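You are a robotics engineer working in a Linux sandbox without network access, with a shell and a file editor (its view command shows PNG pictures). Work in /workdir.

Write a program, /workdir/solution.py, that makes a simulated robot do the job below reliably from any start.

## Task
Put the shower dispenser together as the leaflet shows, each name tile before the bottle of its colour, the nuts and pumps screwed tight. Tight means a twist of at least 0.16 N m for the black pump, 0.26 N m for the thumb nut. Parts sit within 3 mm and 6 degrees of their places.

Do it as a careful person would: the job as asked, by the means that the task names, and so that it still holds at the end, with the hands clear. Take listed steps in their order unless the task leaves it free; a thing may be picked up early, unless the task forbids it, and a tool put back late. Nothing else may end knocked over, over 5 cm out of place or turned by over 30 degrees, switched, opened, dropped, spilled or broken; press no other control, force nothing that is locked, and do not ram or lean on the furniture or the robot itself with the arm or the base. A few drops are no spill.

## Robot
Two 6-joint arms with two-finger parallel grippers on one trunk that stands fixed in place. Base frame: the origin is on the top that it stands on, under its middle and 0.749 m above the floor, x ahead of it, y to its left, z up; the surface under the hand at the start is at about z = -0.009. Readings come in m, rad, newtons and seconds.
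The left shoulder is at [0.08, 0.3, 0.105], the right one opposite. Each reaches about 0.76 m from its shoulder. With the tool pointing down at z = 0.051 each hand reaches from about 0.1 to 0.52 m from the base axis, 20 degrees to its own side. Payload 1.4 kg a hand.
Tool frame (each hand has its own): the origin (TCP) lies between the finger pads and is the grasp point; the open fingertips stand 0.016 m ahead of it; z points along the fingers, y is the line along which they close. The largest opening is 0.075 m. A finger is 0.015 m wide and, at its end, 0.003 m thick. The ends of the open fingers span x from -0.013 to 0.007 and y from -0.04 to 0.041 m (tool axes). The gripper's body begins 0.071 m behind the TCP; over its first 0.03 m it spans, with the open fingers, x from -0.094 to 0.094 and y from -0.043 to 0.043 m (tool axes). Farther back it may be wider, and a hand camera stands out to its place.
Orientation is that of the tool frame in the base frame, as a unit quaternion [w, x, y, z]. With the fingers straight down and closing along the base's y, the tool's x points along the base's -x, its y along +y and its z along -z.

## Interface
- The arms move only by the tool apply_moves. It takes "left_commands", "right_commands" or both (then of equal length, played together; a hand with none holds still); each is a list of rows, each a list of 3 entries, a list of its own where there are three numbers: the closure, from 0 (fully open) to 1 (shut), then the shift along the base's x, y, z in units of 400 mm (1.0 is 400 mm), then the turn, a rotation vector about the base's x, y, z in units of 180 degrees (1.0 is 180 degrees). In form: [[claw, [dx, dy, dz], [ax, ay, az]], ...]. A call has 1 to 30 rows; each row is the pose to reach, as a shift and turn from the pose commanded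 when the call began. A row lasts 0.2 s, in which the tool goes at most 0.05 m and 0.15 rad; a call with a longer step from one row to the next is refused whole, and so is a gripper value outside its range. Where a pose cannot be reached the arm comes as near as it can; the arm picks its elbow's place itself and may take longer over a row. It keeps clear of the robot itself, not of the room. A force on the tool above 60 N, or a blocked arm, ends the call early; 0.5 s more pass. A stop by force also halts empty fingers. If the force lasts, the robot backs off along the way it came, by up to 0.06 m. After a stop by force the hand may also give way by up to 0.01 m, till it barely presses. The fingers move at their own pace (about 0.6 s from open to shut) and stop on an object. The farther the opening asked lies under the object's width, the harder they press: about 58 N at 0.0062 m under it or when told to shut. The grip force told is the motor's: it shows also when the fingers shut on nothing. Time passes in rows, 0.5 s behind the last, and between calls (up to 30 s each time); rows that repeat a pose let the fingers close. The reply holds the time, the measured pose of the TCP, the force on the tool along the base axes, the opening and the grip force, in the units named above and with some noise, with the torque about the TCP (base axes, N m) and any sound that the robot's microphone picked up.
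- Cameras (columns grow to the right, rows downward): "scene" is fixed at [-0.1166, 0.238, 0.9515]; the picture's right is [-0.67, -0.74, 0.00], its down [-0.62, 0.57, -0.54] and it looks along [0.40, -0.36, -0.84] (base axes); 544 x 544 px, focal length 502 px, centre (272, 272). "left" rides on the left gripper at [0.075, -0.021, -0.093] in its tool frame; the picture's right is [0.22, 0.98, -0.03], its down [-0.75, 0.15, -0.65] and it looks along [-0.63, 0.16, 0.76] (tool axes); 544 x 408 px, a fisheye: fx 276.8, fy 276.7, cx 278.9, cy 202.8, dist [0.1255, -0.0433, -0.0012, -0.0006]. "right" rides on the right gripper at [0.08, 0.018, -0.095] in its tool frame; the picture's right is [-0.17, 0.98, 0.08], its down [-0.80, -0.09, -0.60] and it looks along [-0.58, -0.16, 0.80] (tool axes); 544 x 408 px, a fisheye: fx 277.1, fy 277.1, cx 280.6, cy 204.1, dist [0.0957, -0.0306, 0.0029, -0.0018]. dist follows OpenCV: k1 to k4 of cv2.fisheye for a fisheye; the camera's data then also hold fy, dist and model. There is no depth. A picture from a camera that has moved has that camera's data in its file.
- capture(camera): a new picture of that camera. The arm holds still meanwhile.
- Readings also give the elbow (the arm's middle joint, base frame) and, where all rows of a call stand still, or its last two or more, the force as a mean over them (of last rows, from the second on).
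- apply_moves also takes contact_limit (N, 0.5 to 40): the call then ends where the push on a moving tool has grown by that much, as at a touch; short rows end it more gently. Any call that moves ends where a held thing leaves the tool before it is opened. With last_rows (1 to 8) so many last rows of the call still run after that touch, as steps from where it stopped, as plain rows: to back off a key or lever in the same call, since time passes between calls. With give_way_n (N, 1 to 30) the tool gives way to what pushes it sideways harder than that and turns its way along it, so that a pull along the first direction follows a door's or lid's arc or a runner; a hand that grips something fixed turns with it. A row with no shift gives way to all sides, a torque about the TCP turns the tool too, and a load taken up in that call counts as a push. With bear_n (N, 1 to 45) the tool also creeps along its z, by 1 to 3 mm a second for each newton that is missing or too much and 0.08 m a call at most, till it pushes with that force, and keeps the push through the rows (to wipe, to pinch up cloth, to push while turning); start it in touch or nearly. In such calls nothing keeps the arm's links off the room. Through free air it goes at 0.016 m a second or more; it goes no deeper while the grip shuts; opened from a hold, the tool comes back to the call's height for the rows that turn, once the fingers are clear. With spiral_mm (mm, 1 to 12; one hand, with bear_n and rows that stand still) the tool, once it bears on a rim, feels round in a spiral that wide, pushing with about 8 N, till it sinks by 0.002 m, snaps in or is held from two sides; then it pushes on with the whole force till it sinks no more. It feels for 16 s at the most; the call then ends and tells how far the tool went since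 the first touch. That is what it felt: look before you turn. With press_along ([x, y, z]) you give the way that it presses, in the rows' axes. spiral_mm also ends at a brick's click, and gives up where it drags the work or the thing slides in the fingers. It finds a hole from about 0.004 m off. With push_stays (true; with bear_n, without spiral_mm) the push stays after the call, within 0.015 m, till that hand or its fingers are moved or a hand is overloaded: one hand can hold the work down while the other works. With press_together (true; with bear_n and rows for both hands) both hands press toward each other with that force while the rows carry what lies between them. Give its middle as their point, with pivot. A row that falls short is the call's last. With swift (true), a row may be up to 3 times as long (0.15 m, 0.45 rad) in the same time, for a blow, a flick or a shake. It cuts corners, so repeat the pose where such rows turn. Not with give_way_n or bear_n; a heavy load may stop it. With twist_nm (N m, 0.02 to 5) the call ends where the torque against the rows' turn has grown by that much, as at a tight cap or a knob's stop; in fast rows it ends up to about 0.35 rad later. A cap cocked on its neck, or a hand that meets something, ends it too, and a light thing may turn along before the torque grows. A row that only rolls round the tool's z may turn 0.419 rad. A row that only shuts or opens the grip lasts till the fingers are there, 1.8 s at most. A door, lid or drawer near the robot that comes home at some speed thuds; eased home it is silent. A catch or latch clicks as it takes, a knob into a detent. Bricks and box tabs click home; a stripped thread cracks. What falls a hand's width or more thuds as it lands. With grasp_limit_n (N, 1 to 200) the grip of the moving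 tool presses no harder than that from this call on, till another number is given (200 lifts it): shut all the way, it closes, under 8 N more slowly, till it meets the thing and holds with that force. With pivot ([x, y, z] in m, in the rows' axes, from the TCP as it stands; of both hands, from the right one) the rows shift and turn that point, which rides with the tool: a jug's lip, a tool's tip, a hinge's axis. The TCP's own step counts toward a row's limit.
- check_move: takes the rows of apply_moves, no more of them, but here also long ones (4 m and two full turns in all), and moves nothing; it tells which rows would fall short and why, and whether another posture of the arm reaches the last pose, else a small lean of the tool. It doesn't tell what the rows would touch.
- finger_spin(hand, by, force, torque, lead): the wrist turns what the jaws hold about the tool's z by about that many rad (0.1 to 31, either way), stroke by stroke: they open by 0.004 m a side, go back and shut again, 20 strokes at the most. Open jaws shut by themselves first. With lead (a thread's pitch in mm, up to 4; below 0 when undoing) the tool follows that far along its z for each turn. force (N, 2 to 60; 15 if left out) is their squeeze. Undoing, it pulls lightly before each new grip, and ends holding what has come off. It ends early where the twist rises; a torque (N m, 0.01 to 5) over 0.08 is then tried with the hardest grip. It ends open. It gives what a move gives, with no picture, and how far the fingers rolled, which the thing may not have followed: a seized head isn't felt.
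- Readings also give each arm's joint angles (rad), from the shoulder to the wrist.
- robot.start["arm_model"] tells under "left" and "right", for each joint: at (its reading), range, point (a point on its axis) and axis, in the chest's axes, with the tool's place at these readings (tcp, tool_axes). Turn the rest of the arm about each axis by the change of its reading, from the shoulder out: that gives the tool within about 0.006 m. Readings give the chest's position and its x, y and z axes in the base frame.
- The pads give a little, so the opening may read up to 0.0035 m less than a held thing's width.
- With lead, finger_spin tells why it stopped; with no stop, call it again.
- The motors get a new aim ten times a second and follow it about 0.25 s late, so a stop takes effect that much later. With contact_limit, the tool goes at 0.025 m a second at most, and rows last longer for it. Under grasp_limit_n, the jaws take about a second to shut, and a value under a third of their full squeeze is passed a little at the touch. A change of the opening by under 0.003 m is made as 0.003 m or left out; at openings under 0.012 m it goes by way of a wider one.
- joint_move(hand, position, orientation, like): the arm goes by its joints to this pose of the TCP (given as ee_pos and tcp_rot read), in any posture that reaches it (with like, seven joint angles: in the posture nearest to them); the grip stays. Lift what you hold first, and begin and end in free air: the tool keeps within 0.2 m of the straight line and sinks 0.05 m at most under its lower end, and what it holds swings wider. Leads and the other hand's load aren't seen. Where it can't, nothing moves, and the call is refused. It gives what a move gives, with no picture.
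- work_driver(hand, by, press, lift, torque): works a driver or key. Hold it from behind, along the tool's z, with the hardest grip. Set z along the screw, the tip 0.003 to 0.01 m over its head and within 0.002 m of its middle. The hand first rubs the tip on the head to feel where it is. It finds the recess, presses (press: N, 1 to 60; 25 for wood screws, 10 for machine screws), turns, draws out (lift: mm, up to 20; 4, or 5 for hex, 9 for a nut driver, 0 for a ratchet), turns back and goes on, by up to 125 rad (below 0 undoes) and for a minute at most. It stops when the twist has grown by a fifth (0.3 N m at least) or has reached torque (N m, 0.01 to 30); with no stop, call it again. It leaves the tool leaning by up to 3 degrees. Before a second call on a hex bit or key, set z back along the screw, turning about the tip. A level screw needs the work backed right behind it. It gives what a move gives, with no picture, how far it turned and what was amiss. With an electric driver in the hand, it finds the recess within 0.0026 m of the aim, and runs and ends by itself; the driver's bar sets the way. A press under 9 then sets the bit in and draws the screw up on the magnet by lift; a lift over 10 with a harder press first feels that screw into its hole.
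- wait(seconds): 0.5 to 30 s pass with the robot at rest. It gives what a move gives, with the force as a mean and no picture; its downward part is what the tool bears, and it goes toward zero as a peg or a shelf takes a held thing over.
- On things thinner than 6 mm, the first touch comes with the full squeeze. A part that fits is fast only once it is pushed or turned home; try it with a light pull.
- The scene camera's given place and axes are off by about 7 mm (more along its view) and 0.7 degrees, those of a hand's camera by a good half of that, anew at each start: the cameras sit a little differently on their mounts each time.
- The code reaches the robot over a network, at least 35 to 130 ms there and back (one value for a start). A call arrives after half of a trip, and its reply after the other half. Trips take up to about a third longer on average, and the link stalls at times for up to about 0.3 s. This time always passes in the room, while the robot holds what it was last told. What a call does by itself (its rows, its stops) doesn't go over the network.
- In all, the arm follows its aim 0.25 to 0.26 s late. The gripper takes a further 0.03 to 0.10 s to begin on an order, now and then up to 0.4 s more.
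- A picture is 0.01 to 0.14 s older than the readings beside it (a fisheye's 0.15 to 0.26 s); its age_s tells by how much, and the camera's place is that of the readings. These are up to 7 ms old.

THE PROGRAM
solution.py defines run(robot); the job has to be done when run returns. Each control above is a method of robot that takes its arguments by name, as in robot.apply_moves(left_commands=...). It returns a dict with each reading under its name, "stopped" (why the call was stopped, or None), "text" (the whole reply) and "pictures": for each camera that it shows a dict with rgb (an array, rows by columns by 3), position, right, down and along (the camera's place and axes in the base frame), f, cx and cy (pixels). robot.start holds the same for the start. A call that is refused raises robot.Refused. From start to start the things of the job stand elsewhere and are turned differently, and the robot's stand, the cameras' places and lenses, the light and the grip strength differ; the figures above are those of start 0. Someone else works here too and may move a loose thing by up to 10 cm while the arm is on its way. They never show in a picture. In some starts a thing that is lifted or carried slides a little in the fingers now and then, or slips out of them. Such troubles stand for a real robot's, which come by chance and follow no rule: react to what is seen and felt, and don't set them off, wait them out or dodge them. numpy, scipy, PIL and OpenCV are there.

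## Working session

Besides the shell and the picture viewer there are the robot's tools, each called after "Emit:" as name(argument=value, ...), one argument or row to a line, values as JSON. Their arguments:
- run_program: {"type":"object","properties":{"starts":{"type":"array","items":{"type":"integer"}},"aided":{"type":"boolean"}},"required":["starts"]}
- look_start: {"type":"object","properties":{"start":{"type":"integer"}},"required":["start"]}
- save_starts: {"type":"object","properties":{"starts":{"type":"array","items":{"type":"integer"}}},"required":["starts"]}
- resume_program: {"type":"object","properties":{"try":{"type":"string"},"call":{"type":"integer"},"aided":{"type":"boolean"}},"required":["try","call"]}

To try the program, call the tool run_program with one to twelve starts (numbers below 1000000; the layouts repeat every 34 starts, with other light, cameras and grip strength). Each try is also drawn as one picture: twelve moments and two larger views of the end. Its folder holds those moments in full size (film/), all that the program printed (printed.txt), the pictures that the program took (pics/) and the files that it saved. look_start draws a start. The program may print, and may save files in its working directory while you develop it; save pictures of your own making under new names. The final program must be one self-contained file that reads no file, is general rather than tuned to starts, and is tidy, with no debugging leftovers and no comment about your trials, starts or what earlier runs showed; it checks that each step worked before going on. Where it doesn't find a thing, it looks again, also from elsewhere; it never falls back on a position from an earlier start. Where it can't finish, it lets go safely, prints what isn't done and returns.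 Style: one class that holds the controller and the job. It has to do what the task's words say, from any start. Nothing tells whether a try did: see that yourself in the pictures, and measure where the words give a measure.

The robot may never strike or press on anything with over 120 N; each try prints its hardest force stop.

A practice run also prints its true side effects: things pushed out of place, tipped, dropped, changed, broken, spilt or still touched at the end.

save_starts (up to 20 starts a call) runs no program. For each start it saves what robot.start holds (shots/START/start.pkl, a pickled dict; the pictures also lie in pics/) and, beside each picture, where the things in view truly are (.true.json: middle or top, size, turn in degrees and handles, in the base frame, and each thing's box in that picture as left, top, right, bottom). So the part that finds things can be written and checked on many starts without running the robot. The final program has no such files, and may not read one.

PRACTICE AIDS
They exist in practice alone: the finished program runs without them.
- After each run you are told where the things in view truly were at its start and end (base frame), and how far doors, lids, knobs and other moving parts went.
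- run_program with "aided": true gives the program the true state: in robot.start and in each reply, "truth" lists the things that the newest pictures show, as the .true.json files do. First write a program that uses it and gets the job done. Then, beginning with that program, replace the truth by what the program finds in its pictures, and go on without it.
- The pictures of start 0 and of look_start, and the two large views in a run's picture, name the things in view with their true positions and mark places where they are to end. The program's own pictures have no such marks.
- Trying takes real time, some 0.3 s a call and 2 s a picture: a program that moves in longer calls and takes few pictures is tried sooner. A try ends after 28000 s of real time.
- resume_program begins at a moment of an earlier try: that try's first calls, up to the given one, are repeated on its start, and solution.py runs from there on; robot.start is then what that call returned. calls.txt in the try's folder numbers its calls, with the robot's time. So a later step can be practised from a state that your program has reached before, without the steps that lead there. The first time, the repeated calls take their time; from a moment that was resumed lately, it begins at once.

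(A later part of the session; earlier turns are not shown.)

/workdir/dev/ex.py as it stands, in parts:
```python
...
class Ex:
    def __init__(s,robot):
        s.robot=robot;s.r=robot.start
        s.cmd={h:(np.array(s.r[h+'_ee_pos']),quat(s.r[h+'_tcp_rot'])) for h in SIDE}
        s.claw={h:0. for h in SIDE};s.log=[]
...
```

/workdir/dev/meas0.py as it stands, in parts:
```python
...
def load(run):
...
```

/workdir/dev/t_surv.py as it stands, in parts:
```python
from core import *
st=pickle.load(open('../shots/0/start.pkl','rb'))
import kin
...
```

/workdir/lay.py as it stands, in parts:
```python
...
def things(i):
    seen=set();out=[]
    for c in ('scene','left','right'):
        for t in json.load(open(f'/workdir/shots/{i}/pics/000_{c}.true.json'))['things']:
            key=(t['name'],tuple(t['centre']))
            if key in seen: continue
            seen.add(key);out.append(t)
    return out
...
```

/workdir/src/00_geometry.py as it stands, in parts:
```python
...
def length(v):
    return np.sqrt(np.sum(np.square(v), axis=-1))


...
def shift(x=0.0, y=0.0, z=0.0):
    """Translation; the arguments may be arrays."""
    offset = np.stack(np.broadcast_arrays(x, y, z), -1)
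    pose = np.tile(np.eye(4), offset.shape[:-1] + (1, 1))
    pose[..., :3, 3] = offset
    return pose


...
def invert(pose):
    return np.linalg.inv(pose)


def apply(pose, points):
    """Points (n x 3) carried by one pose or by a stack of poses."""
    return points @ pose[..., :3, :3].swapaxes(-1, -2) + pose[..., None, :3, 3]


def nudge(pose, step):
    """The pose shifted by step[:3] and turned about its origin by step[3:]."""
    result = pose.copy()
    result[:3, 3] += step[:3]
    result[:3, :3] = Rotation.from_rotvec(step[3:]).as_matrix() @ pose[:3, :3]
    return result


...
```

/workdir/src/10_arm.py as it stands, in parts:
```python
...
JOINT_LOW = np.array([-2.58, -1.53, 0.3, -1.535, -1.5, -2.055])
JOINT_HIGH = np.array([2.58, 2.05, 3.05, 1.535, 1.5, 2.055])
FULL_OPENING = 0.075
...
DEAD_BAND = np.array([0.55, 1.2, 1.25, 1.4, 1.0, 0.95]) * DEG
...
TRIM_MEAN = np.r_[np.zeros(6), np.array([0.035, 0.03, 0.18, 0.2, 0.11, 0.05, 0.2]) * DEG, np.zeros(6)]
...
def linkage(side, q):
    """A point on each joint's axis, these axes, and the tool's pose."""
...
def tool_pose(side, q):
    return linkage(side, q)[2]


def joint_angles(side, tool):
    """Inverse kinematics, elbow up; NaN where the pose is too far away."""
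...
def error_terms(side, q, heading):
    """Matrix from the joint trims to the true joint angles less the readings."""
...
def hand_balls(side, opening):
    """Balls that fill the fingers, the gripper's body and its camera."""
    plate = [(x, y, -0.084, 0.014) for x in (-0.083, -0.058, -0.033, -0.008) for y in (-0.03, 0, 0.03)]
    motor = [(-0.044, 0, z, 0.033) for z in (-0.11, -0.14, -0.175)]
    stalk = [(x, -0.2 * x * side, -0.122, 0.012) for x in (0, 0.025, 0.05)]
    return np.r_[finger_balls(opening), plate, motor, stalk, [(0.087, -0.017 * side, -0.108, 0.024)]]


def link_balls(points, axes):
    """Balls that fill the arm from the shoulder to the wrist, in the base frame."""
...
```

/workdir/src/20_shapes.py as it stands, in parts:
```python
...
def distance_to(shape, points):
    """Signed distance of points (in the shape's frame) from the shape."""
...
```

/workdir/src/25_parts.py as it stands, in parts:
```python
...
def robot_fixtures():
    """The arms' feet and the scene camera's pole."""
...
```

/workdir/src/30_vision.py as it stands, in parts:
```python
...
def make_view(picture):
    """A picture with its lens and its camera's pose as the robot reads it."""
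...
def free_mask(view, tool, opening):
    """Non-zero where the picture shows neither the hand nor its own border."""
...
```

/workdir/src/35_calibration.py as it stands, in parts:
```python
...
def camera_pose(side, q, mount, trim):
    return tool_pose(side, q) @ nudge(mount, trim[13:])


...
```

```bash
cd /workdir && cat >> src/10_arm.py <<'EOF'


def subdivide(side, path, step):
    """The joint path, less its start, in steps of at most step (m) and 3 * step (rad) of the tool."""
    steps = []
    for start, end in zip(path, path[1:]):
        poses = tool_pose(side, np.linspace(start, end, 9))
        change = np.diff(poses, axis=0)
        fastest = max(length(change[:, :3, 3]).max(), length(length(change[:, :3, :3])).max() / 18 ** 0.5)
        steps.extend(np.linspace(start, end, int(8.2 * fastest / step) + 2)[1:])
    return np.array(steps)
EOF
cat > src/50_motion.py <<'EOF'
# ---------------------------------------------------------------- the job

RAISED = np.array([0, 0, 1.3, 1.45, 0, 0])
PARKED = np.array([0, -0.65, 1.7, 1.35, 0, 0])
# Postures (shoulder to roll) that keep the hand high and near its base, and the swings to look from.
SURVEY = (((-0.1, 1.3, 1.45, -0.8, 1.9), (-1.4, -0.7, 0, 0.7, 1.4)), ((-0.5, 1.9, 1.45, -1.2, 1.7), (1.2, 0, -1.2)),
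          ((-0.3, 1.45, 1.48, 0, 0), (-0.8, 0, 0.8)), ((-0.5, 1.9, 1.45, 1.2, -1.7), (1.2, 0, -1.2)),
          ((-0.1, 1.3, 1.45, 0.8, -1.9), (-1.4, -0.7, 0, 0.7, 1.4)))


class Setback(Exception):
    """A step did not work; the job takes stock and tries again."""


class DispenserAssembly:
    """Controls both arms and does the job."""

    def __init__(self, robot):
        self.robot = robot
        self.table = -0.005
        self.scale = 1.0
        self.things = robot_fixtures()
        self.random = np.random.default_rng(0)
        self.arms = [Record(name=name, side=side, trim=TRIM_MEAN, reading=np.zeros(6), heading=0.0, closure=0.0,
                            part=None, grasp=None) for name, side in (("left", 1), ("right", -1))]
        self.read(robot.start)
        for arm in self.arms:
            arm.command = arm.reading
            arm.mount = invert(tool_pose(arm.side, arm.reading)) @ make_view(robot.start["pictures"][arm.name]).pose

    # ------------------------------------------------------------ moving

    def read(self, reply):
        """Take in the readings and work out where the hands truly are."""
        self.reply = reply
        for arm in self.arms:
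            pose = shift(*reply[arm.name + "_ee_pos"])
            pose[:3, :3] = Rotation.from_quat(np.roll(reply[arm.name + "_tcp_rot"], -1)).as_matrix()
            reading = joint_angles(arm.side, pose)
            arm.heading = np.clip(arm.heading + (reading[0] - arm.reading[0]) / TRIM_MEAN[10], -1, 1)
            arm.reading = reading
            arm.q = reading + self.error(arm, reading)
            arm.tool = tool_pose(arm.side, arm.q)
            arm.opening = reply[arm.name + "_gripper_width"]
            if arm.part:
                arm.part.pose = arm.tool @ invert(arm.grasp)

    def error(self, arm, q):
        return error_terms(arm.side, q, arm.heading) @ arm.trim[:13]

    def send(self, arm, aims, **options):
        """Command these true joint angles, one row for each."""
        commands = np.clip([q - self.error(arm, q) for q in aims], JOINT_LOW, JOINT_HIGH)
        commands = subdivide(arm.side, [arm.command, *commands], 0.048)
        for first in range(0, len(commands), 30):
            origin, batch = tool_pose(arm.side, arm.command), commands[first:first + 30]
            steps = [gap(origin, pose) for pose in tool_pose(arm.side, batch)]
            rows = [[arm.closure, (step[:3] / 0.4).tolist(), (step[3:] / np.pi).tolist()] for step in steps]
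            self.read(self.robot.apply_moves(**{arm.name + "_commands": rows}, **options))
            arm.command = batch[-1]
            if self.reply["stopped"]:
                arm.command = arm.reading
                raise Setback(self.reply["stopped"])

    def follow(self, arm, path, step=0.042):
        """Move along the joint path, each joint's command leading by its friction."""
        aims = subdivide(arm.side, [arm.q, *path], step)
        lead = 0.8 * DEAD_BAND * np.tanh(np.diff([arm.q, *aims], axis=0) * len(aims) / 0.004)
        self.send(arm, [*(aims + lead), aims[-1] + lead[-1], aims[-1]])

    def open_to(self, arm, opening, **options):
        arm.closure = float(np.clip(1 - opening / FULL_OPENING, 0, 1))
        self.send(arm, [arm.q], **options)
EOF
cat > src/55_paths.py <<'EOF'
    # ------------------------------------------------------------ keeping clear

    def balls(self, arm, q, opening, part=None, grasp=None):
        """Balls that fill the hand, what it holds and the arm, for each row of joint angles."""
        points, axes, tool = linkage(arm.side, q)
        local = hand_balls(arm.side, opening)
        if part:
            edges = part.shape.edges[::7]
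            local = np.r_[local, np.c_[apply(invert(grasp), edges[:, :3]), edges[:, 12]]]
        hand = np.dstack([apply(tool, local[:, :3]), np.tile(local[:, 3], (len(q), 1))])
        return hand, link_balls(points, axes)

    def clearances(self, arm, q, opening, part=None, grasp=None):
        """For each row of joint angles, the distances (up to 0.04) to each thing, the table and the arms."""
        hand, links = self.balls(arm, q, opening, part, grasp)
        balls = np.concatenate([hand, links[:, 1:]], 1)
        columns = []
        for thing in self.things:
            shape, distance = thing.shape, np.full(balls.shape[:2], 0.04)
            if thing is not part:
                local = (balls[..., :3] - thing.pose[:3, 3]) @ thing.pose[:3, :3]
                near = np.maximum(shape.low - local, local - shape.high).max(-1) < balls[..., 3] + 0.04
                distance[near] = distance_to(shape, local[near]) - balls[near, 3]
            columns.append(distance.min(1))
        columns.append((balls[..., 2] - balls[..., 3]).min(1) - self.table)
        other = self.other(arm)
        others = np.concatenate(self.balls(other, other.q[None], other.opening), 1)[:, np.r_[0, -18:0]]
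        for first, second in ((hand[:, ::3], links[:, :3]), (balls[:, ::3], others)):
            spacing = length(first[:, :, None, :3] - second[:, None, :, :3])
            columns.append((spacing - first[:, :, None, 3] - second[:, None, :, 3]).min((1, 2)))
        return np.minimum(np.stack(columns, 1), 0.04)

    def other(self, arm):
        return self.arms[arm is self.arms[0]]

    def room(self, arm, q):
        """How far the joints are from their limits; negative where they can't take these angles."""
        q = q - arm.trim[:6]
        return np.nan_to_num(np.minimum(q - JOINT_LOW, JOINT_HIGH - q).min(-1) - 0.03, nan=-1.0)
EOF
cat > src/60_seeing.py <<'EOF'
    # ------------------------------------------------------------ seeing

    def look(self, arm):
        """A picture from the hand's camera, with the camera's true pose."""
        view = make_view(self.robot.capture(camera=arm.name)["pictures"][arm.name])
        view.side, view.mount = arm.side, arm.mount
        view.reading = joint_angles(arm.side, view.pose @ invert(arm.mount))
        view.terms = error_terms(arm.side, view.reading, arm.heading)
        view.pose = camera_pose(arm.side, view.reading + view.terms @ arm.trim[:13], arm.mount, arm.trim)
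        self.mask_hand(arm, view)
        return view

    def mask_hand(self, arm, view):
        view.free = free_mask(view, view.pose @ invert(nudge(arm.mount, arm.trim[13:])), arm.opening)

    def survey(self):
        """Pictures of the whole table from above."""
        views = []
        for arm in self.arms:
            self.follow(arm, [RAISED, PARKED])
            self.open_to(arm, 0.013)
        for arm in self.arms:
            for q in (np.r_[swing, posture] for posture, swings in SURVEY for swing in swings):
                while self.clearances(arm, q[None], arm.opening).min() < 0.04 and abs(q[0]) > 0.5:
                    q[0] *= 0.85
                self.follow(arm, [q])
                views.append(self.look(arm))
            self.follow(arm, [PARKED])
        return views
EOF
cat > build.py <<'EOF'
"""python build.py -> dev/sol.py (the final program); `python build.py final` also copies it to solution.py"""
import glob,sys,re
parts=[open(f).read().strip('\n') for f in sorted(glob.glob('/workdir/src/*.py'))]
s=''
for p in parts: s+=('' if not s else '\n\n' if p.startswith('    ') else '\n\n\n')+p
s+='\n';compile(s,'sol','exec')
open('/workdir/dev/sol.py','w').write(s)
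if 'final' in sys.argv: open('/workdir/solution.py','w').write(s)
print(s.count('\n'),'lines; long:',[i+1 for i,l in enumerate(s.split('\n')) if len(l)>120])
EOF
python build.py
cat > solution.py <<'EOF'
import os,sys
os.environ['OPENBLAS_NUM_THREADS']='1'
sys.path.insert(0,'/workdir/dev')
from sol import *
import pickle,time
class Rec:
    def __init__(s,r): s.r=r;s.start=r.start;s.T={};s.pics=[]
    def __getattr__(s,k): return getattr(s.r,k)
    def capture(s,camera):
        o=s.r.capture(camera=camera)
        for t in o.get('truth') or []: s.T[t['name'],tuple(t['centre'])]=t
        return o
def run(robot):
    r=Rec(robot);j=DispenserAssembly(r);V=j.survey();j.robot=None
    j.reply={k:v for k,v in j.reply.items() if k!='pictures'}
    pickle.dump((j,V,list(r.T.values())),open('survey.pkl','wb'));print(j.reply['clock'])
EOF
cd dev && python - <<'EOF'
from sol import *
import pickle
np.set_printoptions(precision=3,suppress=True)
class Fake:
    start=pickle.load(open('../shots/0/start.pkl','rb'))
    def __init__(s):
        s.r=dict(s.start);s.n=0
    def apply_moves(s,**k):
        for key,rows in k.items():
            h=key.split('_')[0];p=np.array([r[1] for r in rows])*.4;w=Rotation.from_rotvec(np.array([[0,0,0]]+[r[2] for r in rows])*np.pi)
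            assert length(np.diff(np.r_[[0*Z],p],axis=0)).max()<.05 and (w[1:]*w[:-1].inv()).magnitude().max()<.15
            s.r[h+'_ee_pos']=s.r[h+'_ee_pos']+p[-1];s.r[h+'_tcp_rot']=np.roll((w[-1]*Rotation.from_quat(np.roll(s.r[h+'_tcp_rot'],-1))).as_quat(),1);s.n+=len(rows)*.2+.6
        s.r['stopped']=None;return s.r
    def capture(s,camera): return s.start
f=Fake();j=DispenserAssembly(f)
o=j.follow
def fo(arm,path):
    Q=subdivide(arm.side,[arm.q,*path],.01);h,l=j.balls(arm,Q,.013);t=j.things[1]
    print(arm.name,path[-1],j.clearances(arm,Q,.013).min(0),(distance_to(t.shape,apply(invert(t.pose),h.reshape(-1,4)[:,:3]))-h.reshape(-1,4)[:,3]).min().round(3),(h[...,2]-h[...,3]).min().round(2));o(arm,path)
j.follow=fo
j.survey();print(f.n)
EOF
```

```text
753 lines; long: []
left [ 0.   -0.65  1.7   1.35  0.    0.  ] [0.04 0.04 0.04 0.04 0.04] 0.276 0.11
right [ 0.   -0.65  1.7   1.35  0.    0.  ] [0.04 0.04 0.04 0.04 0.04] 0.276 0.11
left [-1.4  -0.1   1.3   1.45 -0.8   1.9 ] [0.04 0.04 0.04 0.04 0.04] 0.161 0.27
left [-0.7  -0.1   1.3   1.45 -0.8   1.9 ] [0.04 0.04 0.04 0.04 0.04] 0.168 0.34
left [ 0.   -0.1   1.3   1.45 -0.8   1.9 ] [0.04 0.04 0.04 0.04 0.04] 0.316 0.34
left [ 0.7  -0.1   1.3   1.45 -0.8   1.9 ] [0.04 0.04 0.04 0.04 0.04] 0.438 0.34
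left [ 1.4  -0.1   1.3   1.45 -0.8   1.9 ] [0.04 0.04 0.04 0.04 0.04] 0.508 0.34
left [ 1.2  -0.5   1.9   1.45 -1.2   1.7 ] [0.04 0.04 0.04 0.04 0.04] 0.415 0.28
left [ 0.   -0.5   1.9   1.45 -1.2   1.7 ] [0.04 0.04 0.04 0.04 0.04] 0.349 0.28
left [-1.2  -0.5   1.9   1.45 -1.2   1.7 ] [0.04 0.04 0.04 0.04 0.04] 0.192 0.28
left [-0.8  -0.3   1.45  1.48  0.    0.  ] [0.04 0.04 0.04 0.04 0.04] 0.193 0.25
left [ 0.   -0.3   1.45  1.48  0.    0.  ] [0.04 0.04 0.04 0.04 0.04] 0.242 0.26
left [ 0.8  -0.3   1.45  1.48  0.    0.  ] [0.04 0.04 0.04 0.04 0.04] 0.313 0.26
left [ 1.2  -0.5   1.9   1.45  1.2  -1.7 ] [0.04 0.04 0.04 0.04 0.04] 0.352 0.25
left [ 0.   -0.5   1.9   1.45  1.2  -1.7 ] [0.04 0.04 0.04 0.04 0.04] 0.276 0.28
left [-1.2  -0.5   1.9   1.45  1.2  -1.7 ] [0.04 0.04 0.04 0.04 0.04] 0.059 0.28
left [-1.19 -0.1   1.3   1.45  0.8  -1.9 ] [0.04 0.04 0.04 0.04 0.04] 0.044 0.28
left [-0.7  -0.1   1.3   1.45  0.8  -1.9 ] [0.04 0.04 0.04 0.04 0.04] 0.089 0.34
left [ 0.   -0.1   1.3   1.45  0.8  -1.9 ] [0.04 0.04 0.04 0.04 0.04] 0.236 0.34
left [ 0.7  -0.1   1.3   1.45  0.8  -1.9 ] [0.04 0.04 0.04 0.04 0.04] 0.403 0.34
left [ 1.4  -0.1   1.3   1.45  0.8  -1.9 ] [0.04 0.04 0.04 0.04 0.04] 0.503 0.34
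left [ 0.   -0.65  1.7   1.35  0.    0.  ] [0.04 0.04 0.04 0.04 0.04] 0.268 0.27
right [-1.4  -0.1   1.3   1.45 -0.8   1.9 ] [0.04 0.04 0.04 0.04 0.04] 0.268 0.27
right [-0.7  -0.1   1.3   1.45 -0.8   1.9 ] [0.04 0.04 0.04 0.04 0.04] 0.501 0.34
right [ 0.   -0.1   1.3   1.45 -0.8   1.9 ] [0.04 0.04 0.04 0.04 0.04] 0.398 0.34
right [ 0.7  -0.1   1.3   1.45 -0.8   1.9 ] [0.04 0.04 0.04 0.04 0.04] 0.227 0.34
right [ 1.19 -0.1   1.3   1.45 -0.8   1.9 ] [0.04 0.04 0.04 0.04 0.04] 0.081 0.34
right [ 1.2  -0.5   1.9   1.45 -1.2   1.7 ] [0.04 0.04 0.04 0.04 0.04] 0.044 0.28
right [ 0.   -0.5   1.9   1.45 -1.2   1.7 ] [0.04 0.04 0.04 0.04 0.04] 0.059 0.28
right [-1.2  -0.5   1.9   1.45 -1.2   1.7 ] [0.04 0.04 0.04 0.04 0.04] 0.281 0.28
right [-0.8  -0.3   1.45  1.48  0.    0.  ] [0.04 0.04 0.04 0.04 0.04] 0.352 0.25
right [ 0.   -0.3   1.45  1.48  0.    0.  ] [0.04 0.04 0.04 0.04 0.04] 0.31 0.26
right [ 0.8  -0.3   1.45  1.48  0.    0.  ] [0.04 0.04 0.04 0.04 0.04] 0.24 0.26
right [ 1.2  -0.5   1.9   1.45  1.2  -1.7 ] [0.04 0.04 0.04 0.04 0.04] 0.192 0.25
right [ 0.   -0.5   1.9   1.45  1.2  -1.7 ] [0.04 0.04 0.04 0.04 0.04] 0.196 0.28
right [-1.2  -0.5   1.9   1.45  1.2  -1.7 ] [0.04 0.04 0.04 0.04 0.04] 0.352 0.28
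right [-1.4  -0.1   1.3   1.45  0.8  -1.9 ] [0.04 0.04 0.04 0.04 0.04] 0.423 0.28
right [-0.7  -0.1   1.3   1.45  0.8  -1.9 ] [0.04 0.04 0.04 0.04 0.04] 0.506 0.34
right [ 0.   -0.1   1.3   1.45  0.8  -1.9 ] [0.04 0.04 0.04 0.04 0.04] 0.434 0.34
right [ 0.7  -0.1   1.3   1.45  0.8  -1.9 ] [0.04 0.04 0.04 0.04 0.04] 0.311 0.34
right [ 1.4  -0.1   1.3   1.45  0.8  -1.9 ] [0.04 0.04 0.04 0.04 0.04] 0.161 0.34
right [ 0.   -0.65  1.7   1.35  0.    0.  ] [0.04 0.04 0.04 0.04 0.04] 0.164 0.27
126.80000000000003
```

Emit:
run_program(
  starts=[34,35,36,37,38,39,40,41,42,43,44,45],
  aided=true,
)

```text
start 34: the program ran to its end; ended at 132 s after 82 calls; force stops 0; side effects: none; picture: runs/010_start34/film.png
truly, at the start (base frame, m): orange bottle middle [0.406, 0.202, 0.062], turned 49.0 degrees; orange name tile middle [0.264, 0.168, 0.015], turned -93.0 degrees; cream bottle middle [0.109, -0.017, 0.062], turned -9.0 degrees; cream name tile middle [0.26, 0.088, 0.015], turned -93.0 degrees; teal bottle middle [0.442, -0.17, 0.062], turned -24.0 degrees; teal name tile middle [0.257, 0.007, 0.015], turned 87.0 degrees; locking bar middle [0.185, -0.17, 0.007], turned 92.0 degrees; black pump middle [0.107, -0.559, 0.012], turned -120.0 degrees; black pump middle [0.194, -0.597, 0.012], turned -68.0 degrees; black pump middle [0.452, -0.381, 0.013], turned 41.0 degrees; thumb nut middle [0.085, -0.492, -0.001], turned 129.0 degrees; thumb nut middle [0.176, -0.577, -0.001], turned -165.0 degrees; dispenser stand middle [0.326, -0.236, 0.061], turned -88.0 degrees; tile holder middle [0.26, 0.088, -0.001], turned -93.0 degrees; pump holder middle [0.382, -0.567, 0.104], turned -57.0 degrees; bar rest middle [0.185, -0.17, -0.003],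 turned -95.0 degrees
truly, at the end (base frame, m): orange bottle middle [0.406, 0.202, 0.062], turned 49.0 degrees; orange name tile middle [0.264, 0.168, 0.015], turned -93.0 degrees; cream bottle middle [0.109, -0.017, 0.062], turned -9.0 degrees; cream name tile middle [0.26, 0.088, 0.015], turned -93.0 degrees; teal bottle middle [0.442, -0.17, 0.062], turned -24.0 degrees; teal name tile middle [0.257, 0.007, 0.015], turned 87.0 degrees; locking bar middle [0.185, -0.17, 0.007], turned 92.0 degrees; black pump middle [0.107, -0.559, 0.012], turned -120.0 degrees; black pump middle [0.194, -0.597, 0.012], turned -68.0 degrees; black pump middle [0.452, -0.381, 0.013], turned 41.0 degrees; thumb nut middle [0.085, -0.492, -0.001], turned 129.0 degrees; thumb nut middle [0.176, -0.577, -0.001], turned -165.0 degrees; dispenser stand middle [0.326, -0.236, 0.061], turned -88.0 degrees; bar rest middle [0.185, -0.17, -0.003], turned -95.0 degrees; pump holder middle [0.382, -0.567, 0.104], turned -57.0 degrees; tile holder middle [0.26, 0.088, -0.001], turned -93.0 degrees
132.2

start 35: the program ran to its end; ended at 135 s after 82 calls; force stops 0; side effects: none; picture: runs/010_start35/film.png
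truly, at the start (base frame, m): orange bottle middle [0.548, 0.301, 0.058], turned 127.0 degrees; orange name tile middle [0.304, 0.329, 0.014], turned 58.0 degrees; cream bottle middle [0.407, -0.017, 0.058], turned 25.0 degrees; cream name tile middle [0.264, 0.264, 0.014], turned 58.0 degrees; teal bottle middle [0.153, 0.199, 0.058], turned 147.0 degrees; teal name tile middle [0.345, 0.393, 0.014], turned 58.0 degrees; locking bar middle [0.145, -0.005, 0.008], turned 84.0 degrees; black pump middle [0.293, -0.344, 0.013], turned -178.0 degrees; black pump middle [0.34, -0.446, 0.005], turned 81.0 degrees; black pump middle [0.181, -0.349, 0.003], turned 91.0 degrees; thumb nut middle [0.152, -0.327, -0.002], turned 18.0 degrees; thumb nut middle [0.539, -0.293, -0.002], turned -42.0 degrees; pump holder middle [0.295, -0.285, 0.041], turned -57.0 degrees; tile holder middle [0.304, 0.329, -0.001], turned -122.0 degrees; dispenser stand middle [0.281, 0.005, 0.057], turned -96.0 degrees; leaflet middle [0.616, -0.016, 0.116], turned -91.0 degrees
truly, at the end (base frame, m): orange bottle middle [0.548, 0.301, 0.058], turned 127.0 degrees; orange name tile middle [0.304, 0.329, 0.014], turned 58.0 degrees; cream bottle middle [0.407, -0.017, 0.058], turned 25.0 degrees; cream name tile middle [0.264, 0.264, 0.014], turned 58.0 degrees; teal bottle middle [0.153, 0.199, 0.058], turned 147.0 degrees; teal name tile middle [0.345, 0.393, 0.014], turned 58.0 degrees; locking bar middle [0.145, -0.005, 0.008], turned 84.0 degrees; black pump middle [0.293, -0.344, 0.013], turned -178.0 degrees; black pump middle [0.34, -0.446, 0.005], turned 81.0 degrees; black pump middle [0.181, -0.349, 0.003], turned 91.0 degrees; thumb nut middle [0.152, -0.327, -0.002], turned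 18.0 degrees; thumb nut middle [0.539, -0.293, -0.002], turned -42.0 degrees; pump holder middle [0.295, -0.285, 0.041], turned -57.0 degrees; tile holder middle [0.304, 0.329, -0.001], turned -122.0 degrees; dispenser stand middle [0.281, 0.005, 0.057], turned -96.0 degrees; bar rest middle [0.149, -0.004, -0.002], turned -90.0 degrees
134.6

start 36: the program ran to its end; ended at 128 s after 82 calls; force stops 0; side effects: none; picture: runs/010_start36/film.png
truly, at the start (base frame, m): orange bottle middle [0.422, 0.054, 0.062], turned 112.0 degrees; orange name tile middle [0.33, 0.273, 0.02], turned 72.0 degrees; cream bottle middle [0.069, 0.132, 0.062], turned 24.0 degrees; cream name tile middle [0.308, 0.204, 0.02], turned 72.0 degrees; teal bottle middle [0.419, 0.228, 0.062], turned 19.0 degrees; teal name tile middle [0.285, 0.136, 0.02], turned 72.0 degrees; locking bar middle [0.168, -0.168, 0.016], turned 85.0 degrees; black pump middle [0.307, -0.367, 0.018], turned -55.0 degrees; black pump middle [0.111, -0.521, 0.011], turned -118.0 degrees; black pump middle [0.392, -0.494, 0.01], turned -13.0 degrees; thumb nut middle [0.409, -0.219, 0.005], turned -69.0 degrees; thumb nut middle [0.346, -0.303, 0.005], turned -158.0 degrees; tile holder middle [0.308, 0.204, 0.006], turned -108.0 degrees; dispenser stand middle [0.306, -0.095, 0.061], turned -88.0 degrees; bar rest middle [0.166, -0.168, 0.006], turned -93.0 degrees; leaflet middle [0.586, -0.066, 0.14], turned -97.0 degrees
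truly, at the end (base frame, m): orange bottle middle [0.422, 0.054, 0.062], turned 112.0 degrees; orange name tile middle [0.33, 0.273, 0.02], turned 72.0 degrees; cream bottle middle [0.069, 0.132, 0.062], turned 24.0 degrees; cream name tile middle [0.308, 0.204, 0.02], turned 72.0 degrees; teal bottle middle [0.419, 0.228, 0.062], turned 19.0 degrees; teal name tile middle [0.285, 0.136, 0.02], turned 72.0 degrees; locking bar middle [0.168, -0.168, 0.016], turned 85.0 degrees; black pump middle [0.307, -0.367, 0.018], turned -55.0 degrees; black pump middle [0.111, -0.521, 0.011], turned -118.0 degrees; black pump middle [0.392, -0.494, 0.01], turned -13.0 degrees; thumb nut middle [0.409, -0.219, 0.005], turned -69.0 degrees; thumb nut middle [0.346, -0.303, 0.005], turned -158.0 degrees; pump holder middle [0.188, -0.5, 0.099], turned 112.0 degrees; tile holder middle [0.308, 0.204, 0.006], turned -108.0 degrees; bar rest middle [0.166, -0.168, 0.006], turned -93.0 degrees; dispenser stand middle [0.306, -0.095, 0.061], turned -88.0 degrees
128.1

start 37: the program ran to its end; ended at 133 s after 82 calls; force stops 0; side effects: none; picture: runs/010_start37/film.png
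truly, at the start (base frame, m): orange bottle middle [0.253, 0.372, 0.063], turned 36.0 degrees; orange name tile middle [0.221, 0.277, 0.018], turned 84.0 degrees; cream bottle middle [0.438, 0.291, 0.063], turned -68.0 degrees; cream name tile middle [0.205, 0.12, 0.018], turned 84.0 degrees; teal bottle middle [0.45, -0.113, 0.063], turned 122.0 degrees; teal name tile middle [0.213, 0.198, 0.018], turned 84.0 degrees; locking bar middle [0.205, -0.089, 0.011], turned -87.0 degrees; black pump middle [0.319, -0.301, 0.023], turned -15.0 degrees; black pump middle [0.484, -0.319, 0.007], turned -14.0 degrees; black pump middle [0.178, -0.494, 0.011], turned 84.0 degrees; thumb nut middle [0.162, -0.357, 0.002], turned 13.0 degrees; thumb nut middle [0.142, -0.111, 0.002], turned -10.0 degrees; pump holder middle [0.363, -0.396, 0.046], turned -87.0 degrees; tile holder middle [0.213, 0.198, 0.002], turned -96.0 degrees; dispenser stand middle [0.322, -0.088, 0.062], turned -86.0 degrees; leaflet middle [0.626, -0.129, 0.123], turned -90.0 degrees
truly, at the end (base frame, m): orange bottle middle [0.253, 0.372, 0.063], turned 36.0 degrees; orange name tile middle [0.221, 0.277, 0.018], turned 84.0 degrees; cream bottle middle [0.438, 0.291, 0.063], turned -68.0 degrees; cream name tile middle [0.205, 0.12, 0.018], turned 84.0 degrees; teal bottle middle [0.45, -0.113, 0.063], turned 122.0 degrees; teal name tile middle [0.213, 0.198, 0.018], turned 84.0 degrees; locking bar middle [0.205, -0.089, 0.011], turned -87.0 degrees; black pump middle [0.319, -0.301, 0.023], turned -15.0 degrees; black pump middle [0.484, -0.319, 0.007], turned -14.0 degrees; black pump middle [0.178, -0.494, 0.011], turned 84.0 degrees; thumb nut middle [0.162, -0.357, 0.002], turned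 13.0 degrees; thumb nut middle [0.142, -0.111, 0.002], turned -10.0 degrees; pump holder middle [0.363, -0.396, 0.046], turned -87.0 degrees; tile holder middle [0.213, 0.198, 0.002], turned -96.0 degrees; bar rest middle [0.208, -0.091, 0.001], turned -89.0 degrees; dispenser stand middle [0.322, -0.088, 0.062], turned -86.0 degrees
133.0

start 38: the program ran to its end; ended at 130 s after 82 calls; force stops 0; side effects: none; picture: runs/010_start38/film.png
truly, at the start (base frame, m): orange bottle middle [0.485, 0.574, 0.059], turned 154.0 degrees; orange name tile middle [0.33, 0.611, 0.016], turned 77.0 degrees; cream bottle middle [0.13, 0.378, 0.059], turned -178.0 degrees; cream name tile middle [0.295, 0.465, 0.016], turned 77.0 degrees; teal bottle middle [0.144, 0.548, 0.059], turned -144.0 degrees; teal name tile middle [0.312, 0.538, 0.016], turned 77.0 degrees; locking bar middle [0.246, 0.223, 0.009], turned 85.0 degrees; black pump middle [0.205, 0.021, 0.02], turned -121.0 degrees; black pump middle [0.473, 0.264, 0.005], turned -154.0 degrees; black pump middle [0.247, -0.101, 0.013], turned -89.0 degrees; thumb nut middle [0.125, 0.049, 0.0], turned -155.0 degrees; thumb nut middle [0.517, 0.185, 0.0], turned -7.0 degrees; dispenser stand middle [0.344, 0.208, 0.058], turned -95.0 degrees; pump holder middle [0.402, -0.128, 0.043], turned -113.0 degrees; bar rest middle [0.246, 0.223, 0.0], turned -94.0 degrees; tile holder middle [0.312, 0.538, 0.001], turned -103.0 degrees
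truly, at the end (base frame, m): orange bottle middle [0.485, 0.574, 0.059], turned 154.0 degrees; orange name tile middle [0.33, 0.611, 0.016], turned 77.0 degrees; cream bottle middle [0.13, 0.378, 0.059], turned -178.0 degrees; cream name tile middle [0.295, 0.465, 0.016], turned 77.0 degrees; teal bottle middle [0.144, 0.548, 0.059], turned -144.0 degrees; teal name tile middle [0.312, 0.538, 0.016], turned 77.0 degrees; locking bar middle [0.246, 0.223, 0.009], turned 85.0 degrees; black pump middle [0.205, 0.021, 0.02], turned -121.0 degrees; black pump middle [0.473, 0.264, 0.005], turned -154.0 degrees; black pump middle [0.247, -0.101, 0.013], turned -89.0 degrees; thumb nut middle [0.125, 0.049, 0.0], turned -155.0 degrees; thumb nut middle [0.517, 0.185, 0.0], turned -7.0 degrees; bar rest middle [0.246, 0.223, 0.0], turned -94.0 degrees; dispenser stand middle [0.344, 0.208, 0.058], turned -95.0 degrees; pump holder middle [0.402, -0.128, 0.043], turned -113.0 degrees; tile holder middle [0.312, 0.538, 0.001], turned -103.0 degrees
130.0

start 39: the program ran to its end; ended at 134 s after 82 calls; force stops 0; side effects: none; picture: runs/010_start39/film.png
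truly, at the start (base frame, m): orange bottle middle [0.486, 0.44, 0.058], turned 30.0 degrees; orange name tile middle [0.477, 0.317, 0.014], turned 35.0 degrees; cream bottle middle [0.321, 0.398, 0.058], turned -33.0 degrees; cream name tile middle [0.415, 0.273, 0.014], turned 35.0 degrees; teal bottle middle [0.607, 0.294, 0.058], turned 47.0 degrees; teal name tile middle [0.539, 0.361, 0.014], turned 35.0 degrees; locking bar middle [0.205, 0.169, 0.009], turned 43.0 degrees; black pump middle [0.139, -0.113, 0.011], turned 13.0 degrees; black pump middle [-0.05, -0.129, 0.013], turned 74.0 degrees; black pump middle [0.004, 0.177, 0.003], turned 65.0 degrees; thumb nut middle [0.35, 0.001, -0.002], turned 35.0 degrees; thumb nut middle [-0.043, 0.089, -0.002], turned -85.0 degrees; tile holder middle [0.477, 0.317, -0.001], turned -145.0 degrees; bar rest middle [0.205, 0.17, -0.002], turned -136.0 degrees; dispenser stand middle [0.268, 0.056, 0.057], turned -134.0 degrees; pump holder middle [0.035, -0.144, 0.042], turned -145.0 degrees
truly, at the end (base frame, m): orange bottle middle [0.486, 0.44, 0.058], turned 30.0 degrees; orange name tile middle [0.477, 0.317, 0.014], turned 35.0 degrees; cream bottle middle [0.321, 0.398, 0.058], turned -33.0 degrees; cream name tile middle [0.415, 0.273, 0.014], turned 35.0 degrees; teal bottle middle [0.607, 0.294, 0.058], turned 47.0 degrees; teal name tile middle [0.539, 0.361, 0.014], turned 35.0 degrees; locking bar middle [0.205, 0.169, 0.009], turned 43.0 degrees; black pump middle [0.139, -0.113, 0.011], turned 13.0 degrees; black pump middle [-0.05, -0.129, 0.013], turned 74.0 degrees; black pump middle [0.004, 0.177, 0.003], turned 65.0 degrees; thumb nut middle [0.35, 0.001, -0.002], turned 35.0 degrees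; thumb nut middle [-0.043, 0.089, -0.002], turned -85.0 degrees; bar rest middle [0.205, 0.17, -0.002], turned -136.0 degrees; pump holder middle [0.035, -0.144, 0.042], turned -145.0 degrees; dispenser stand middle [0.268, 0.056, 0.057], turned -134.0 degrees; tile holder middle [0.477, 0.317, -0.001], turned -145.0 degrees
133.7

start 40: the program ran to its end; ended at 130 s after 82 calls; force stops 0; side effects: none; picture: runs/010_start40/film.png
truly, at the start (base frame, m): orange bottle middle [0.454, 0.2, 0.062], turned 114.0 degrees; orange name tile middle [0.248, 0.332, 0.019], turned 117.0 degrees; cream bottle middle [0.346, 0.359, 0.062], turned 146.0 degrees; cream name tile middle [0.214, 0.399, 0.019], turned 117.0 degrees; teal bottle middle [0.419, 0.502, 0.062], turned 131.0 degrees; teal name tile middle [0.18, 0.466, 0.019], turned 117.0 degrees; locking bar middle [0.219, 0.026, 0.014], turned 98.0 degrees; black pump middle [0.214, -0.367, 0.008], turned 150.0 degrees; black pump middle [0.415, 0.125, 0.016], turned 73.0 degrees; black pump middle [0.334, -0.312, 0.008], turned 81.0 degrees; thumb nut middle [0.448, -0.002, 0.003], turned 49.0 degrees; thumb nut middle [0.131, -0.053, 0.003], turned -155.0 degrees; pump holder middle [0.388, -0.234, 0.102], turned 121.0 degrees; tile holder middle [0.214, 0.399, 0.004], turned -63.0 degrees; dispenser stand middle [0.318, 0.081, 0.061], turned -83.0 degrees; leaflet middle [0.637, 0.133, 0.139], turned -81.0 degrees
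truly, at the end (base frame, m): orange bottle middle [0.454, 0.2, 0.062], turned 114.0 degrees; orange name tile middle [0.248, 0.332, 0.019], turned 117.0 degrees; cream bottle middle [0.346, 0.359, 0.062], turned 146.0 degrees; cream name tile middle [0.214, 0.399, 0.019], turned 117.0 degrees; teal bottle middle [0.419, 0.502, 0.062], turned 131.0 degrees; teal name tile middle [0.18, 0.466, 0.019], turned 117.0 degrees; locking bar middle [0.219, 0.026, 0.014], turned 98.0 degrees; black pump middle [0.214, -0.367, 0.008], turned 150.0 degrees; black pump middle [0.415, 0.125, 0.016], turned 73.0 degrees; black pump middle [0.334, -0.312, 0.008], turned 81.0 degrees; thumb nut middle [0.448, -0.002, 0.003], turned 49.0 degrees; thumb nut middle [0.131, -0.053, 0.003], turned -155.0 degrees; pump holder middle [0.384, -0.225, 0.102], turned 113.0 degrees; tile holder middle [0.214, 0.399, 0.004], turned -63.0 degrees; dispenser stand middle [0.318, 0.081, 0.061], turned -83.0 degrees; bar rest middle [0.22, 0.031, 0.003], turned -83.0 degrees
130.3

start 41: the program crashed; ended at 76 s after 44 calls; force stops 0; side effects: none; picture: runs/010_start41/film.png
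truly, at the start (base frame, m): orange bottle middle [0.454, 0.139, 0.064], turned -20.0 degrees; orange name tile middle [0.346, 0.6, 0.022], turned -95.0 degrees; cream bottle middle [0.484, 0.474, 0.064], turned 22.0 degrees; cream name tile middle [0.332, 0.452, 0.022], turned -95.0 degrees; teal bottle middle [0.569, 0.661, 0.064], turned 14.0 degrees; teal name tile middle [0.339, 0.526, 0.022], turned 85.0 degrees; locking bar middle [0.232, 0.209, 0.017], turned 84.0 degrees; black pump middle [0.291, -0.195, 0.011], turned 10.0 degrees; black pump middle [0.365, -0.072, 0.019], turned 80.0 degrees; black pump middle [0.337, -0.147, 0.015], turned 61.0 degrees; thumb nut middle [0.125, 0.202, 0.006], turned -179.0 degrees; thumb nut middle [0.053, 0.159, 0.006], turned 136.0 degrees; tile holder middle [0.339, 0.526, 0.007], turned -95.0 degrees; pump holder middle [0.396, -0.065, 0.048], turned -62.0 degrees; bar rest middle [0.23, 0.211, 0.006], turned -94.0 degrees; dispenser stand middle [0.353, 0.231, 0.063], turned -97.0 degrees
truly, at the end (base frame, m): orange bottle middle [0.454, 0.139, 0.064], turned -20.0 degrees; orange name tile middle [0.346, 0.6, 0.022], turned -95.0 degrees; cream bottle middle [0.484, 0.474, 0.064], turned 22.0 degrees; cream name tile middle [0.332, 0.452, 0.022], turned -95.0 degrees; teal bottle middle [0.569, 0.661, 0.064], turned 14.0 degrees; teal name tile middle [0.339, 0.526, 0.022], turned 85.0 degrees; locking bar middle [0.232, 0.209, 0.017], turned 84.0 degrees; black pump middle [0.291, -0.195, 0.011], turned 10.0 degrees; black pump middle [0.365, -0.072, 0.019], turned 80.0 degrees; black pump middle [0.337, -0.147, 0.015], turned 61.0 degrees; thumb nut middle [0.125, 0.202, 0.006], turned -179.0 degrees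; thumb nut middle [0.053, 0.159, 0.006], turned 136.0 degrees; bar rest middle [0.23, 0.211, 0.006], turned -94.0 degrees; dispenser stand middle [0.353, 0.231, 0.063], turned -97.0 degrees; tile holder middle [0.339, 0.526, 0.007], turned -95.0 degrees
Traceback (most recent call last):
  File "solution.py", line 14, in run
    r=Rec(robot);j=DispenserAssembly(r);V=j.survey();j.robot=None
                                          ~~~~~~~~^^
  File "/workdir/dev/sol.py", line 750, in survey
    self.follow(arm, [q])
    ~~~~~~~~~~~^^^^^^^^^^
  File "/workdir/dev/sol.py", line 679, in follow
    self.send(arm, [*(aims + lead), aims[-1] + lead[-1], aims[-1]])
    ~~~~~~~~~^^^^^^^^^^^^^^^^^^^^^^^^^^^^^^^^^^^^^^^^^^^^^^^^^^^^^^
  File "/workdir/dev/sol.py", line 673, in send
    raise Setback(self.reply["stopped"])
sol.Setback: stopped in row 25 (right hand): the arm was blocked (forearm on something outside); the commanded pose is now the measured one

start 42: the program ran to its end; ended at 133 s after 82 calls; force stops 0; side effects: none; picture: runs/010_start42/film.png
truly, at the start (base frame, m): orange bottle middle [0.351, -0.011, 0.064], turned -105.0 degrees; orange name tile middle [0.287, 0.041, 0.02], turned 92.0 degrees; cream bottle middle [0.438, 0.011, 0.064], turned 178.0 degrees; cream name tile middle [0.284, 0.117, 0.02], turned 92.0 degrees; teal bottle middle [0.425, 0.171, 0.064], turned 25.0 degrees; teal name tile middle [0.281, 0.193, 0.02], turned 92.0 degrees; locking bar middle [0.242, -0.243, 0.013], turned -88.0 degrees; black pump middle [0.237, -0.612, 0.023], turned -117.0 degrees; black pump middle [0.167, -0.456, 0.017], turned 68.0 degrees; black pump middle [0.176, -0.654, 0.017], turned -111.0 degrees; thumb nut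 middle [0.308, -0.606, 0.004], turned 128.0 degrees; thumb nut middle [0.437, -0.178, 0.004], turned 56.0 degrees; dispenser stand middle [0.348, -0.216, 0.063], turned -87.0 degrees; bar rest middle [0.243, -0.239, 0.003], turned -80.0 degrees; tile holder middle [0.284, 0.117, 0.005], turned -88.0 degrees; pump holder middle [0.431, -0.552, 0.103], turned 97.0 degrees
truly, at the end (base frame, m): orange bottle middle [0.351, -0.011, 0.064], turned -105.0 degrees; orange name tile middle [0.287, 0.041, 0.02], turned 92.0 degrees; cream bottle middle [0.438, 0.011, 0.064], turned 178.0 degrees; cream name tile middle [0.284, 0.117, 0.02], turned 92.0 degrees; teal bottle middle [0.425, 0.171, 0.064], turned 25.0 degrees; teal name tile middle [0.281, 0.193, 0.02], turned 92.0 degrees; locking bar middle [0.242, -0.243, 0.013], turned -88.0 degrees; black pump middle [0.237, -0.612, 0.023], turned -117.0 degrees; black pump middle [0.167, -0.456, 0.017], turned 68.0 degrees; black pump middle [0.176, -0.654, 0.017], turned -111.0 degrees; thumb nut middle [0.308, -0.606, 0.004], turned 128.0 degrees; thumb nut middle [0.437, -0.178, 0.004], turned 56.0 degrees; bar rest middle [0.243, -0.239, 0.003], turned -80.0 degrees; dispenser stand middle [0.348, -0.216, 0.063], turned -87.0 degrees; tile holder middle [0.284, 0.117, 0.005], turned -88.0 degrees; pump holder middle [0.431, -0.552, 0.103], turned 97.0 degrees
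133.4

start 43: the program ran to its end; ended at 131 s after 82 calls; force stops 0; side effects: none; picture: runs/010_start43/film.png
truly, at the start (base frame, m): orange bottle middle [0.496, -0.127, 0.055], turned -88.0 degrees; orange name tile middle [0.268, 0.162, 0.013], turned 101.0 degrees; cream bottle middle [0.434, 0.145, 0.055], turned 139.0 degrees; cream name tile middle [0.254, 0.234, 0.013], turned 101.0 degrees; teal bottle middle [0.1, -0.034, 0.055], turned -58.0 degrees; teal name tile middle [0.241, 0.306, 0.013], turned 101.0 degrees; locking bar middle [0.249, -0.1, 0.007], turned 94.0 degrees; black pump middle [0.31, -0.431, 0.004], turned 152.0 degrees; black pump middle [0.338, -0.541, 0.003], turned 144.0 degrees; black pump middle [0.272, -0.377, 0.004], turned 176.0 degrees; thumb nut middle [0.131, -0.239, -0.002], turned 148.0 degrees; thumb nut middle [0.189, -0.402, -0.002], turned -12.0 degrees; tile holder middle [0.254, 0.234, -0.002], turned -79.0 degrees; dispenser stand middle [0.365, -0.137, 0.054], turned -101.0 degrees; pump holder middle [0.464, -0.471, 0.039], turned -108.0 degrees; bar rest middle [0.246, -0.097, -0.003], turned -86.0 degrees
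truly, at the end (base frame, m): orange bottle middle [0.496, -0.127, 0.055], turned -88.0 degrees; orange name tile middle [0.268, 0.162, 0.013], turned 101.0 degrees; cream bottle middle [0.434, 0.145, 0.055], turned 139.0 degrees; cream name tile middle [0.254, 0.234, 0.013], turned 101.0 degrees; teal bottle middle [0.1, -0.034, 0.055], turned -58.0 degrees; teal name tile middle [0.241, 0.306, 0.013], turned 101.0 degrees; locking bar middle [0.249, -0.1, 0.007], turned 94.0 degrees; black pump middle [0.31, -0.431, 0.004], turned 152.0 degrees; black pump middle [0.338, -0.541, 0.003], turned 144.0 degrees; black pump middle [0.272, -0.377, 0.004], turned 176.0 degrees; thumb nut middle [0.131, -0.239, -0.002], turned 148.0 degrees; thumb nut middle [0.189, -0.402, -0.002], turned -12.0 degrees; tile holder middle [0.254, 0.234, -0.002], turned -79.0 degrees; dispenser stand middle [0.365, -0.137, 0.054], turned -101.0 degrees; bar rest middle [0.246, -0.097, -0.003], turned -86.0 degrees; pump holder middle [0.464, -0.471, 0.039], turned -108.0 degrees
130.6

start 44: the program crashed; ended at 74 s after 44 calls; force stops 0; side effects: none; picture: runs/010_start44/film.png
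truly, at the start (base frame, m): orange bottle middle [0.298, 0.483, 0.071], turned 74.0 degrees; orange name tile middle [0.157, 0.575, 0.024], turned -80.0 degrees; cream bottle middle [0.277, 0.734, 0.071], turned -150.0 degrees; teal bottle middle [0.341, 0.568, 0.071], turned 27.0 degrees; teal name tile middle [0.142, 0.655, 0.024], turned 100.0 degrees; locking bar middle [0.194, 0.243, 0.016], turned 95.0 degrees; black pump middle [0.279, -0.175, 0.015], turned -51.0 degrees; black pump middle [0.14, 0.034, 0.021], turned 136.0 degrees; black pump middle [0.327, -0.037, 0.023], turned -92.0 degrees; thumb nut middle [0.177, 0.01, 0.007], turned 153.0 degrees; thumb nut middle [0.129, 0.193, 0.007], turned -173.0 degrees; dispenser stand middle [0.321, 0.238, 0.069], turned -83.0 degrees; leaflet middle [0.605, 0.292, 0.137], turned -86.0 degrees; pump holder middle [0.315, -0.08, 0.053], turned -68.0 degrees; bar rest middle [0.194, 0.243, 0.006], turned -85.0 degrees; tile holder middle [0.157, 0.575, 0.008], turned -80.0 degrees
truly, at the end (base frame, m): orange bottle middle [0.298, 0.483, 0.071], turned 74.0 degrees; orange name tile middle [0.157, 0.575, 0.024], turned -80.0 degrees; cream bottle middle [0.277, 0.734, 0.071], turned -150.0 degrees; cream name tile middle [0.172, 0.495, 0.024], turned -80.0 degrees; teal bottle middle [0.341, 0.568, 0.071], turned 27.0 degrees; teal name tile middle [0.142, 0.655, 0.024], turned 100.0 degrees; locking bar middle [0.194, 0.243, 0.016], turned 95.0 degrees; black pump middle [0.279, -0.175, 0.015], turned -51.0 degrees; black pump middle [0.14, 0.034, 0.021], turned 136.0 degrees; black pump middle [0.327, -0.037, 0.023], turned -92.0 degrees; thumb nut middle [0.177, 0.01, 0.007], turned 153.0 degrees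; thumb nut middle [0.129, 0.193, 0.007], turned -173.0 degrees; bar rest middle [0.194, 0.243, 0.006], turned -85.0 degrees; dispenser stand middle [0.321, 0.238, 0.069], turned -83.0 degrees; tile holder middle [0.157, 0.575, 0.008], turned -80.0 degrees; leaflet middle [0.605, 0.292, 0.137], turned -86.0 degrees
Traceback (most recent call last):
  File "solution.py", line 14, in run
    r=Rec(robot);j=DispenserAssembly(r);V=j.survey();j.robot=None
                                          ~~~~~~~~^^
  File "/workdir/dev/sol.py", line 750, in survey
    self.follow(arm, [q])
    ~~~~~~~~~~~^^^^^^^^^^
  File "/workdir/dev/sol.py", line 679, in follow
    self.send(arm, [*(aims + lead), aims[-1] + lead[-1], aims[-1]])
    ~~~~~~~~~^^^^^^^^^^^^^^^^^^^^^^^^^^^^^^^^^^^^^^^^^^^^^^^^^^^^^^
  File "/workdir/dev/sol.py", line 673, in send
    raise Setback(self.reply["stopped"])
sol.Setback: stopped in row 28 (right hand): the arm was blocked; the commanded pose is now the measured one

start 45: the program ran to its end; ended at 131 s after 82 calls; force stops 0; side effects: none; picture: runs/010_start45/film.png
truly, at the start (base frame, m): orange bottle middle [0.407, 0.018, 0.061], turned 149.0 degrees; orange name tile middle [0.302, 0.045, 0.018], turned 140.0 degrees; cream bottle middle [0.455, -0.291, 0.061], turned -169.0 degrees; cream name tile middle [0.188, 0.142, 0.018], turned 140.0 degrees; teal bottle middle [0.366, 0.108, 0.061], turned -61.0 degrees; teal name tile middle [0.245, 0.094, 0.018], turned 140.0 degrees; locking bar middle [0.181, -0.156, 0.014], turned 97.0 degrees; black pump middle [0.186, -0.453, 0.008], turned -29.0 degrees; black pump middle [0.139, -0.639, 0.008], turned -140.0 degrees; black pump middle [0.266, -0.511, 0.012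], turned 80.0 degrees; thumb nut middle [0.176, -0.61, 0.003], turned -170.0 degrees; thumb nut middle [0.469, -0.436, 0.003], turned 17.0 degrees; dispenser stand middle [0.345, -0.213, 0.06], turned -84.0 degrees; leaflet middle [0.61, -0.176, 0.137], turned -85.0 degrees; pump holder middle [0.33, -0.502, 0.045], turned -95.0 degrees; tile holder middle [0.245, 0.094, 0.004], turned -40.0 degrees
truly, at the end (base frame, m): orange bottle middle [0.407, 0.018, 0.061], turned 149.0 degrees; orange name tile middle [0.302, 0.045, 0.018], turned 140.0 degrees; cream bottle middle [0.455, -0.291, 0.061], turned -169.0 degrees; cream name tile middle [0.188, 0.142, 0.018], turned 140.0 degrees; teal bottle middle [0.366, 0.108, 0.061], turned -61.0 degrees; teal name tile middle [0.245, 0.094, 0.018], turned 140.0 degrees; locking bar middle [0.181, -0.156, 0.014], turned 97.0 degrees; black pump middle [0.186, -0.453, 0.008], turned -29.0 degrees; black pump middle [0.139, -0.639, 0.008], turned -140.0 degrees; black pump middle [0.266, -0.511, 0.012], turned 80.0 degrees; thumb nut middle [0.176, -0.61, 0.003], turned -170.0 degrees; thumb nut middle [0.469, -0.436, 0.003], turned 17.0 degrees; dispenser stand middle [0.345, -0.213, 0.06], turned -84.0 degrees; bar rest middle [0.185, -0.152, 0.003], turned -83.0 degrees; pump holder middle [0.33, -0.502, 0.045], turned -95.0 degrees; tile holder middle [0.245, 0.094, 0.004], turned -40.0 degrees
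130.8
```

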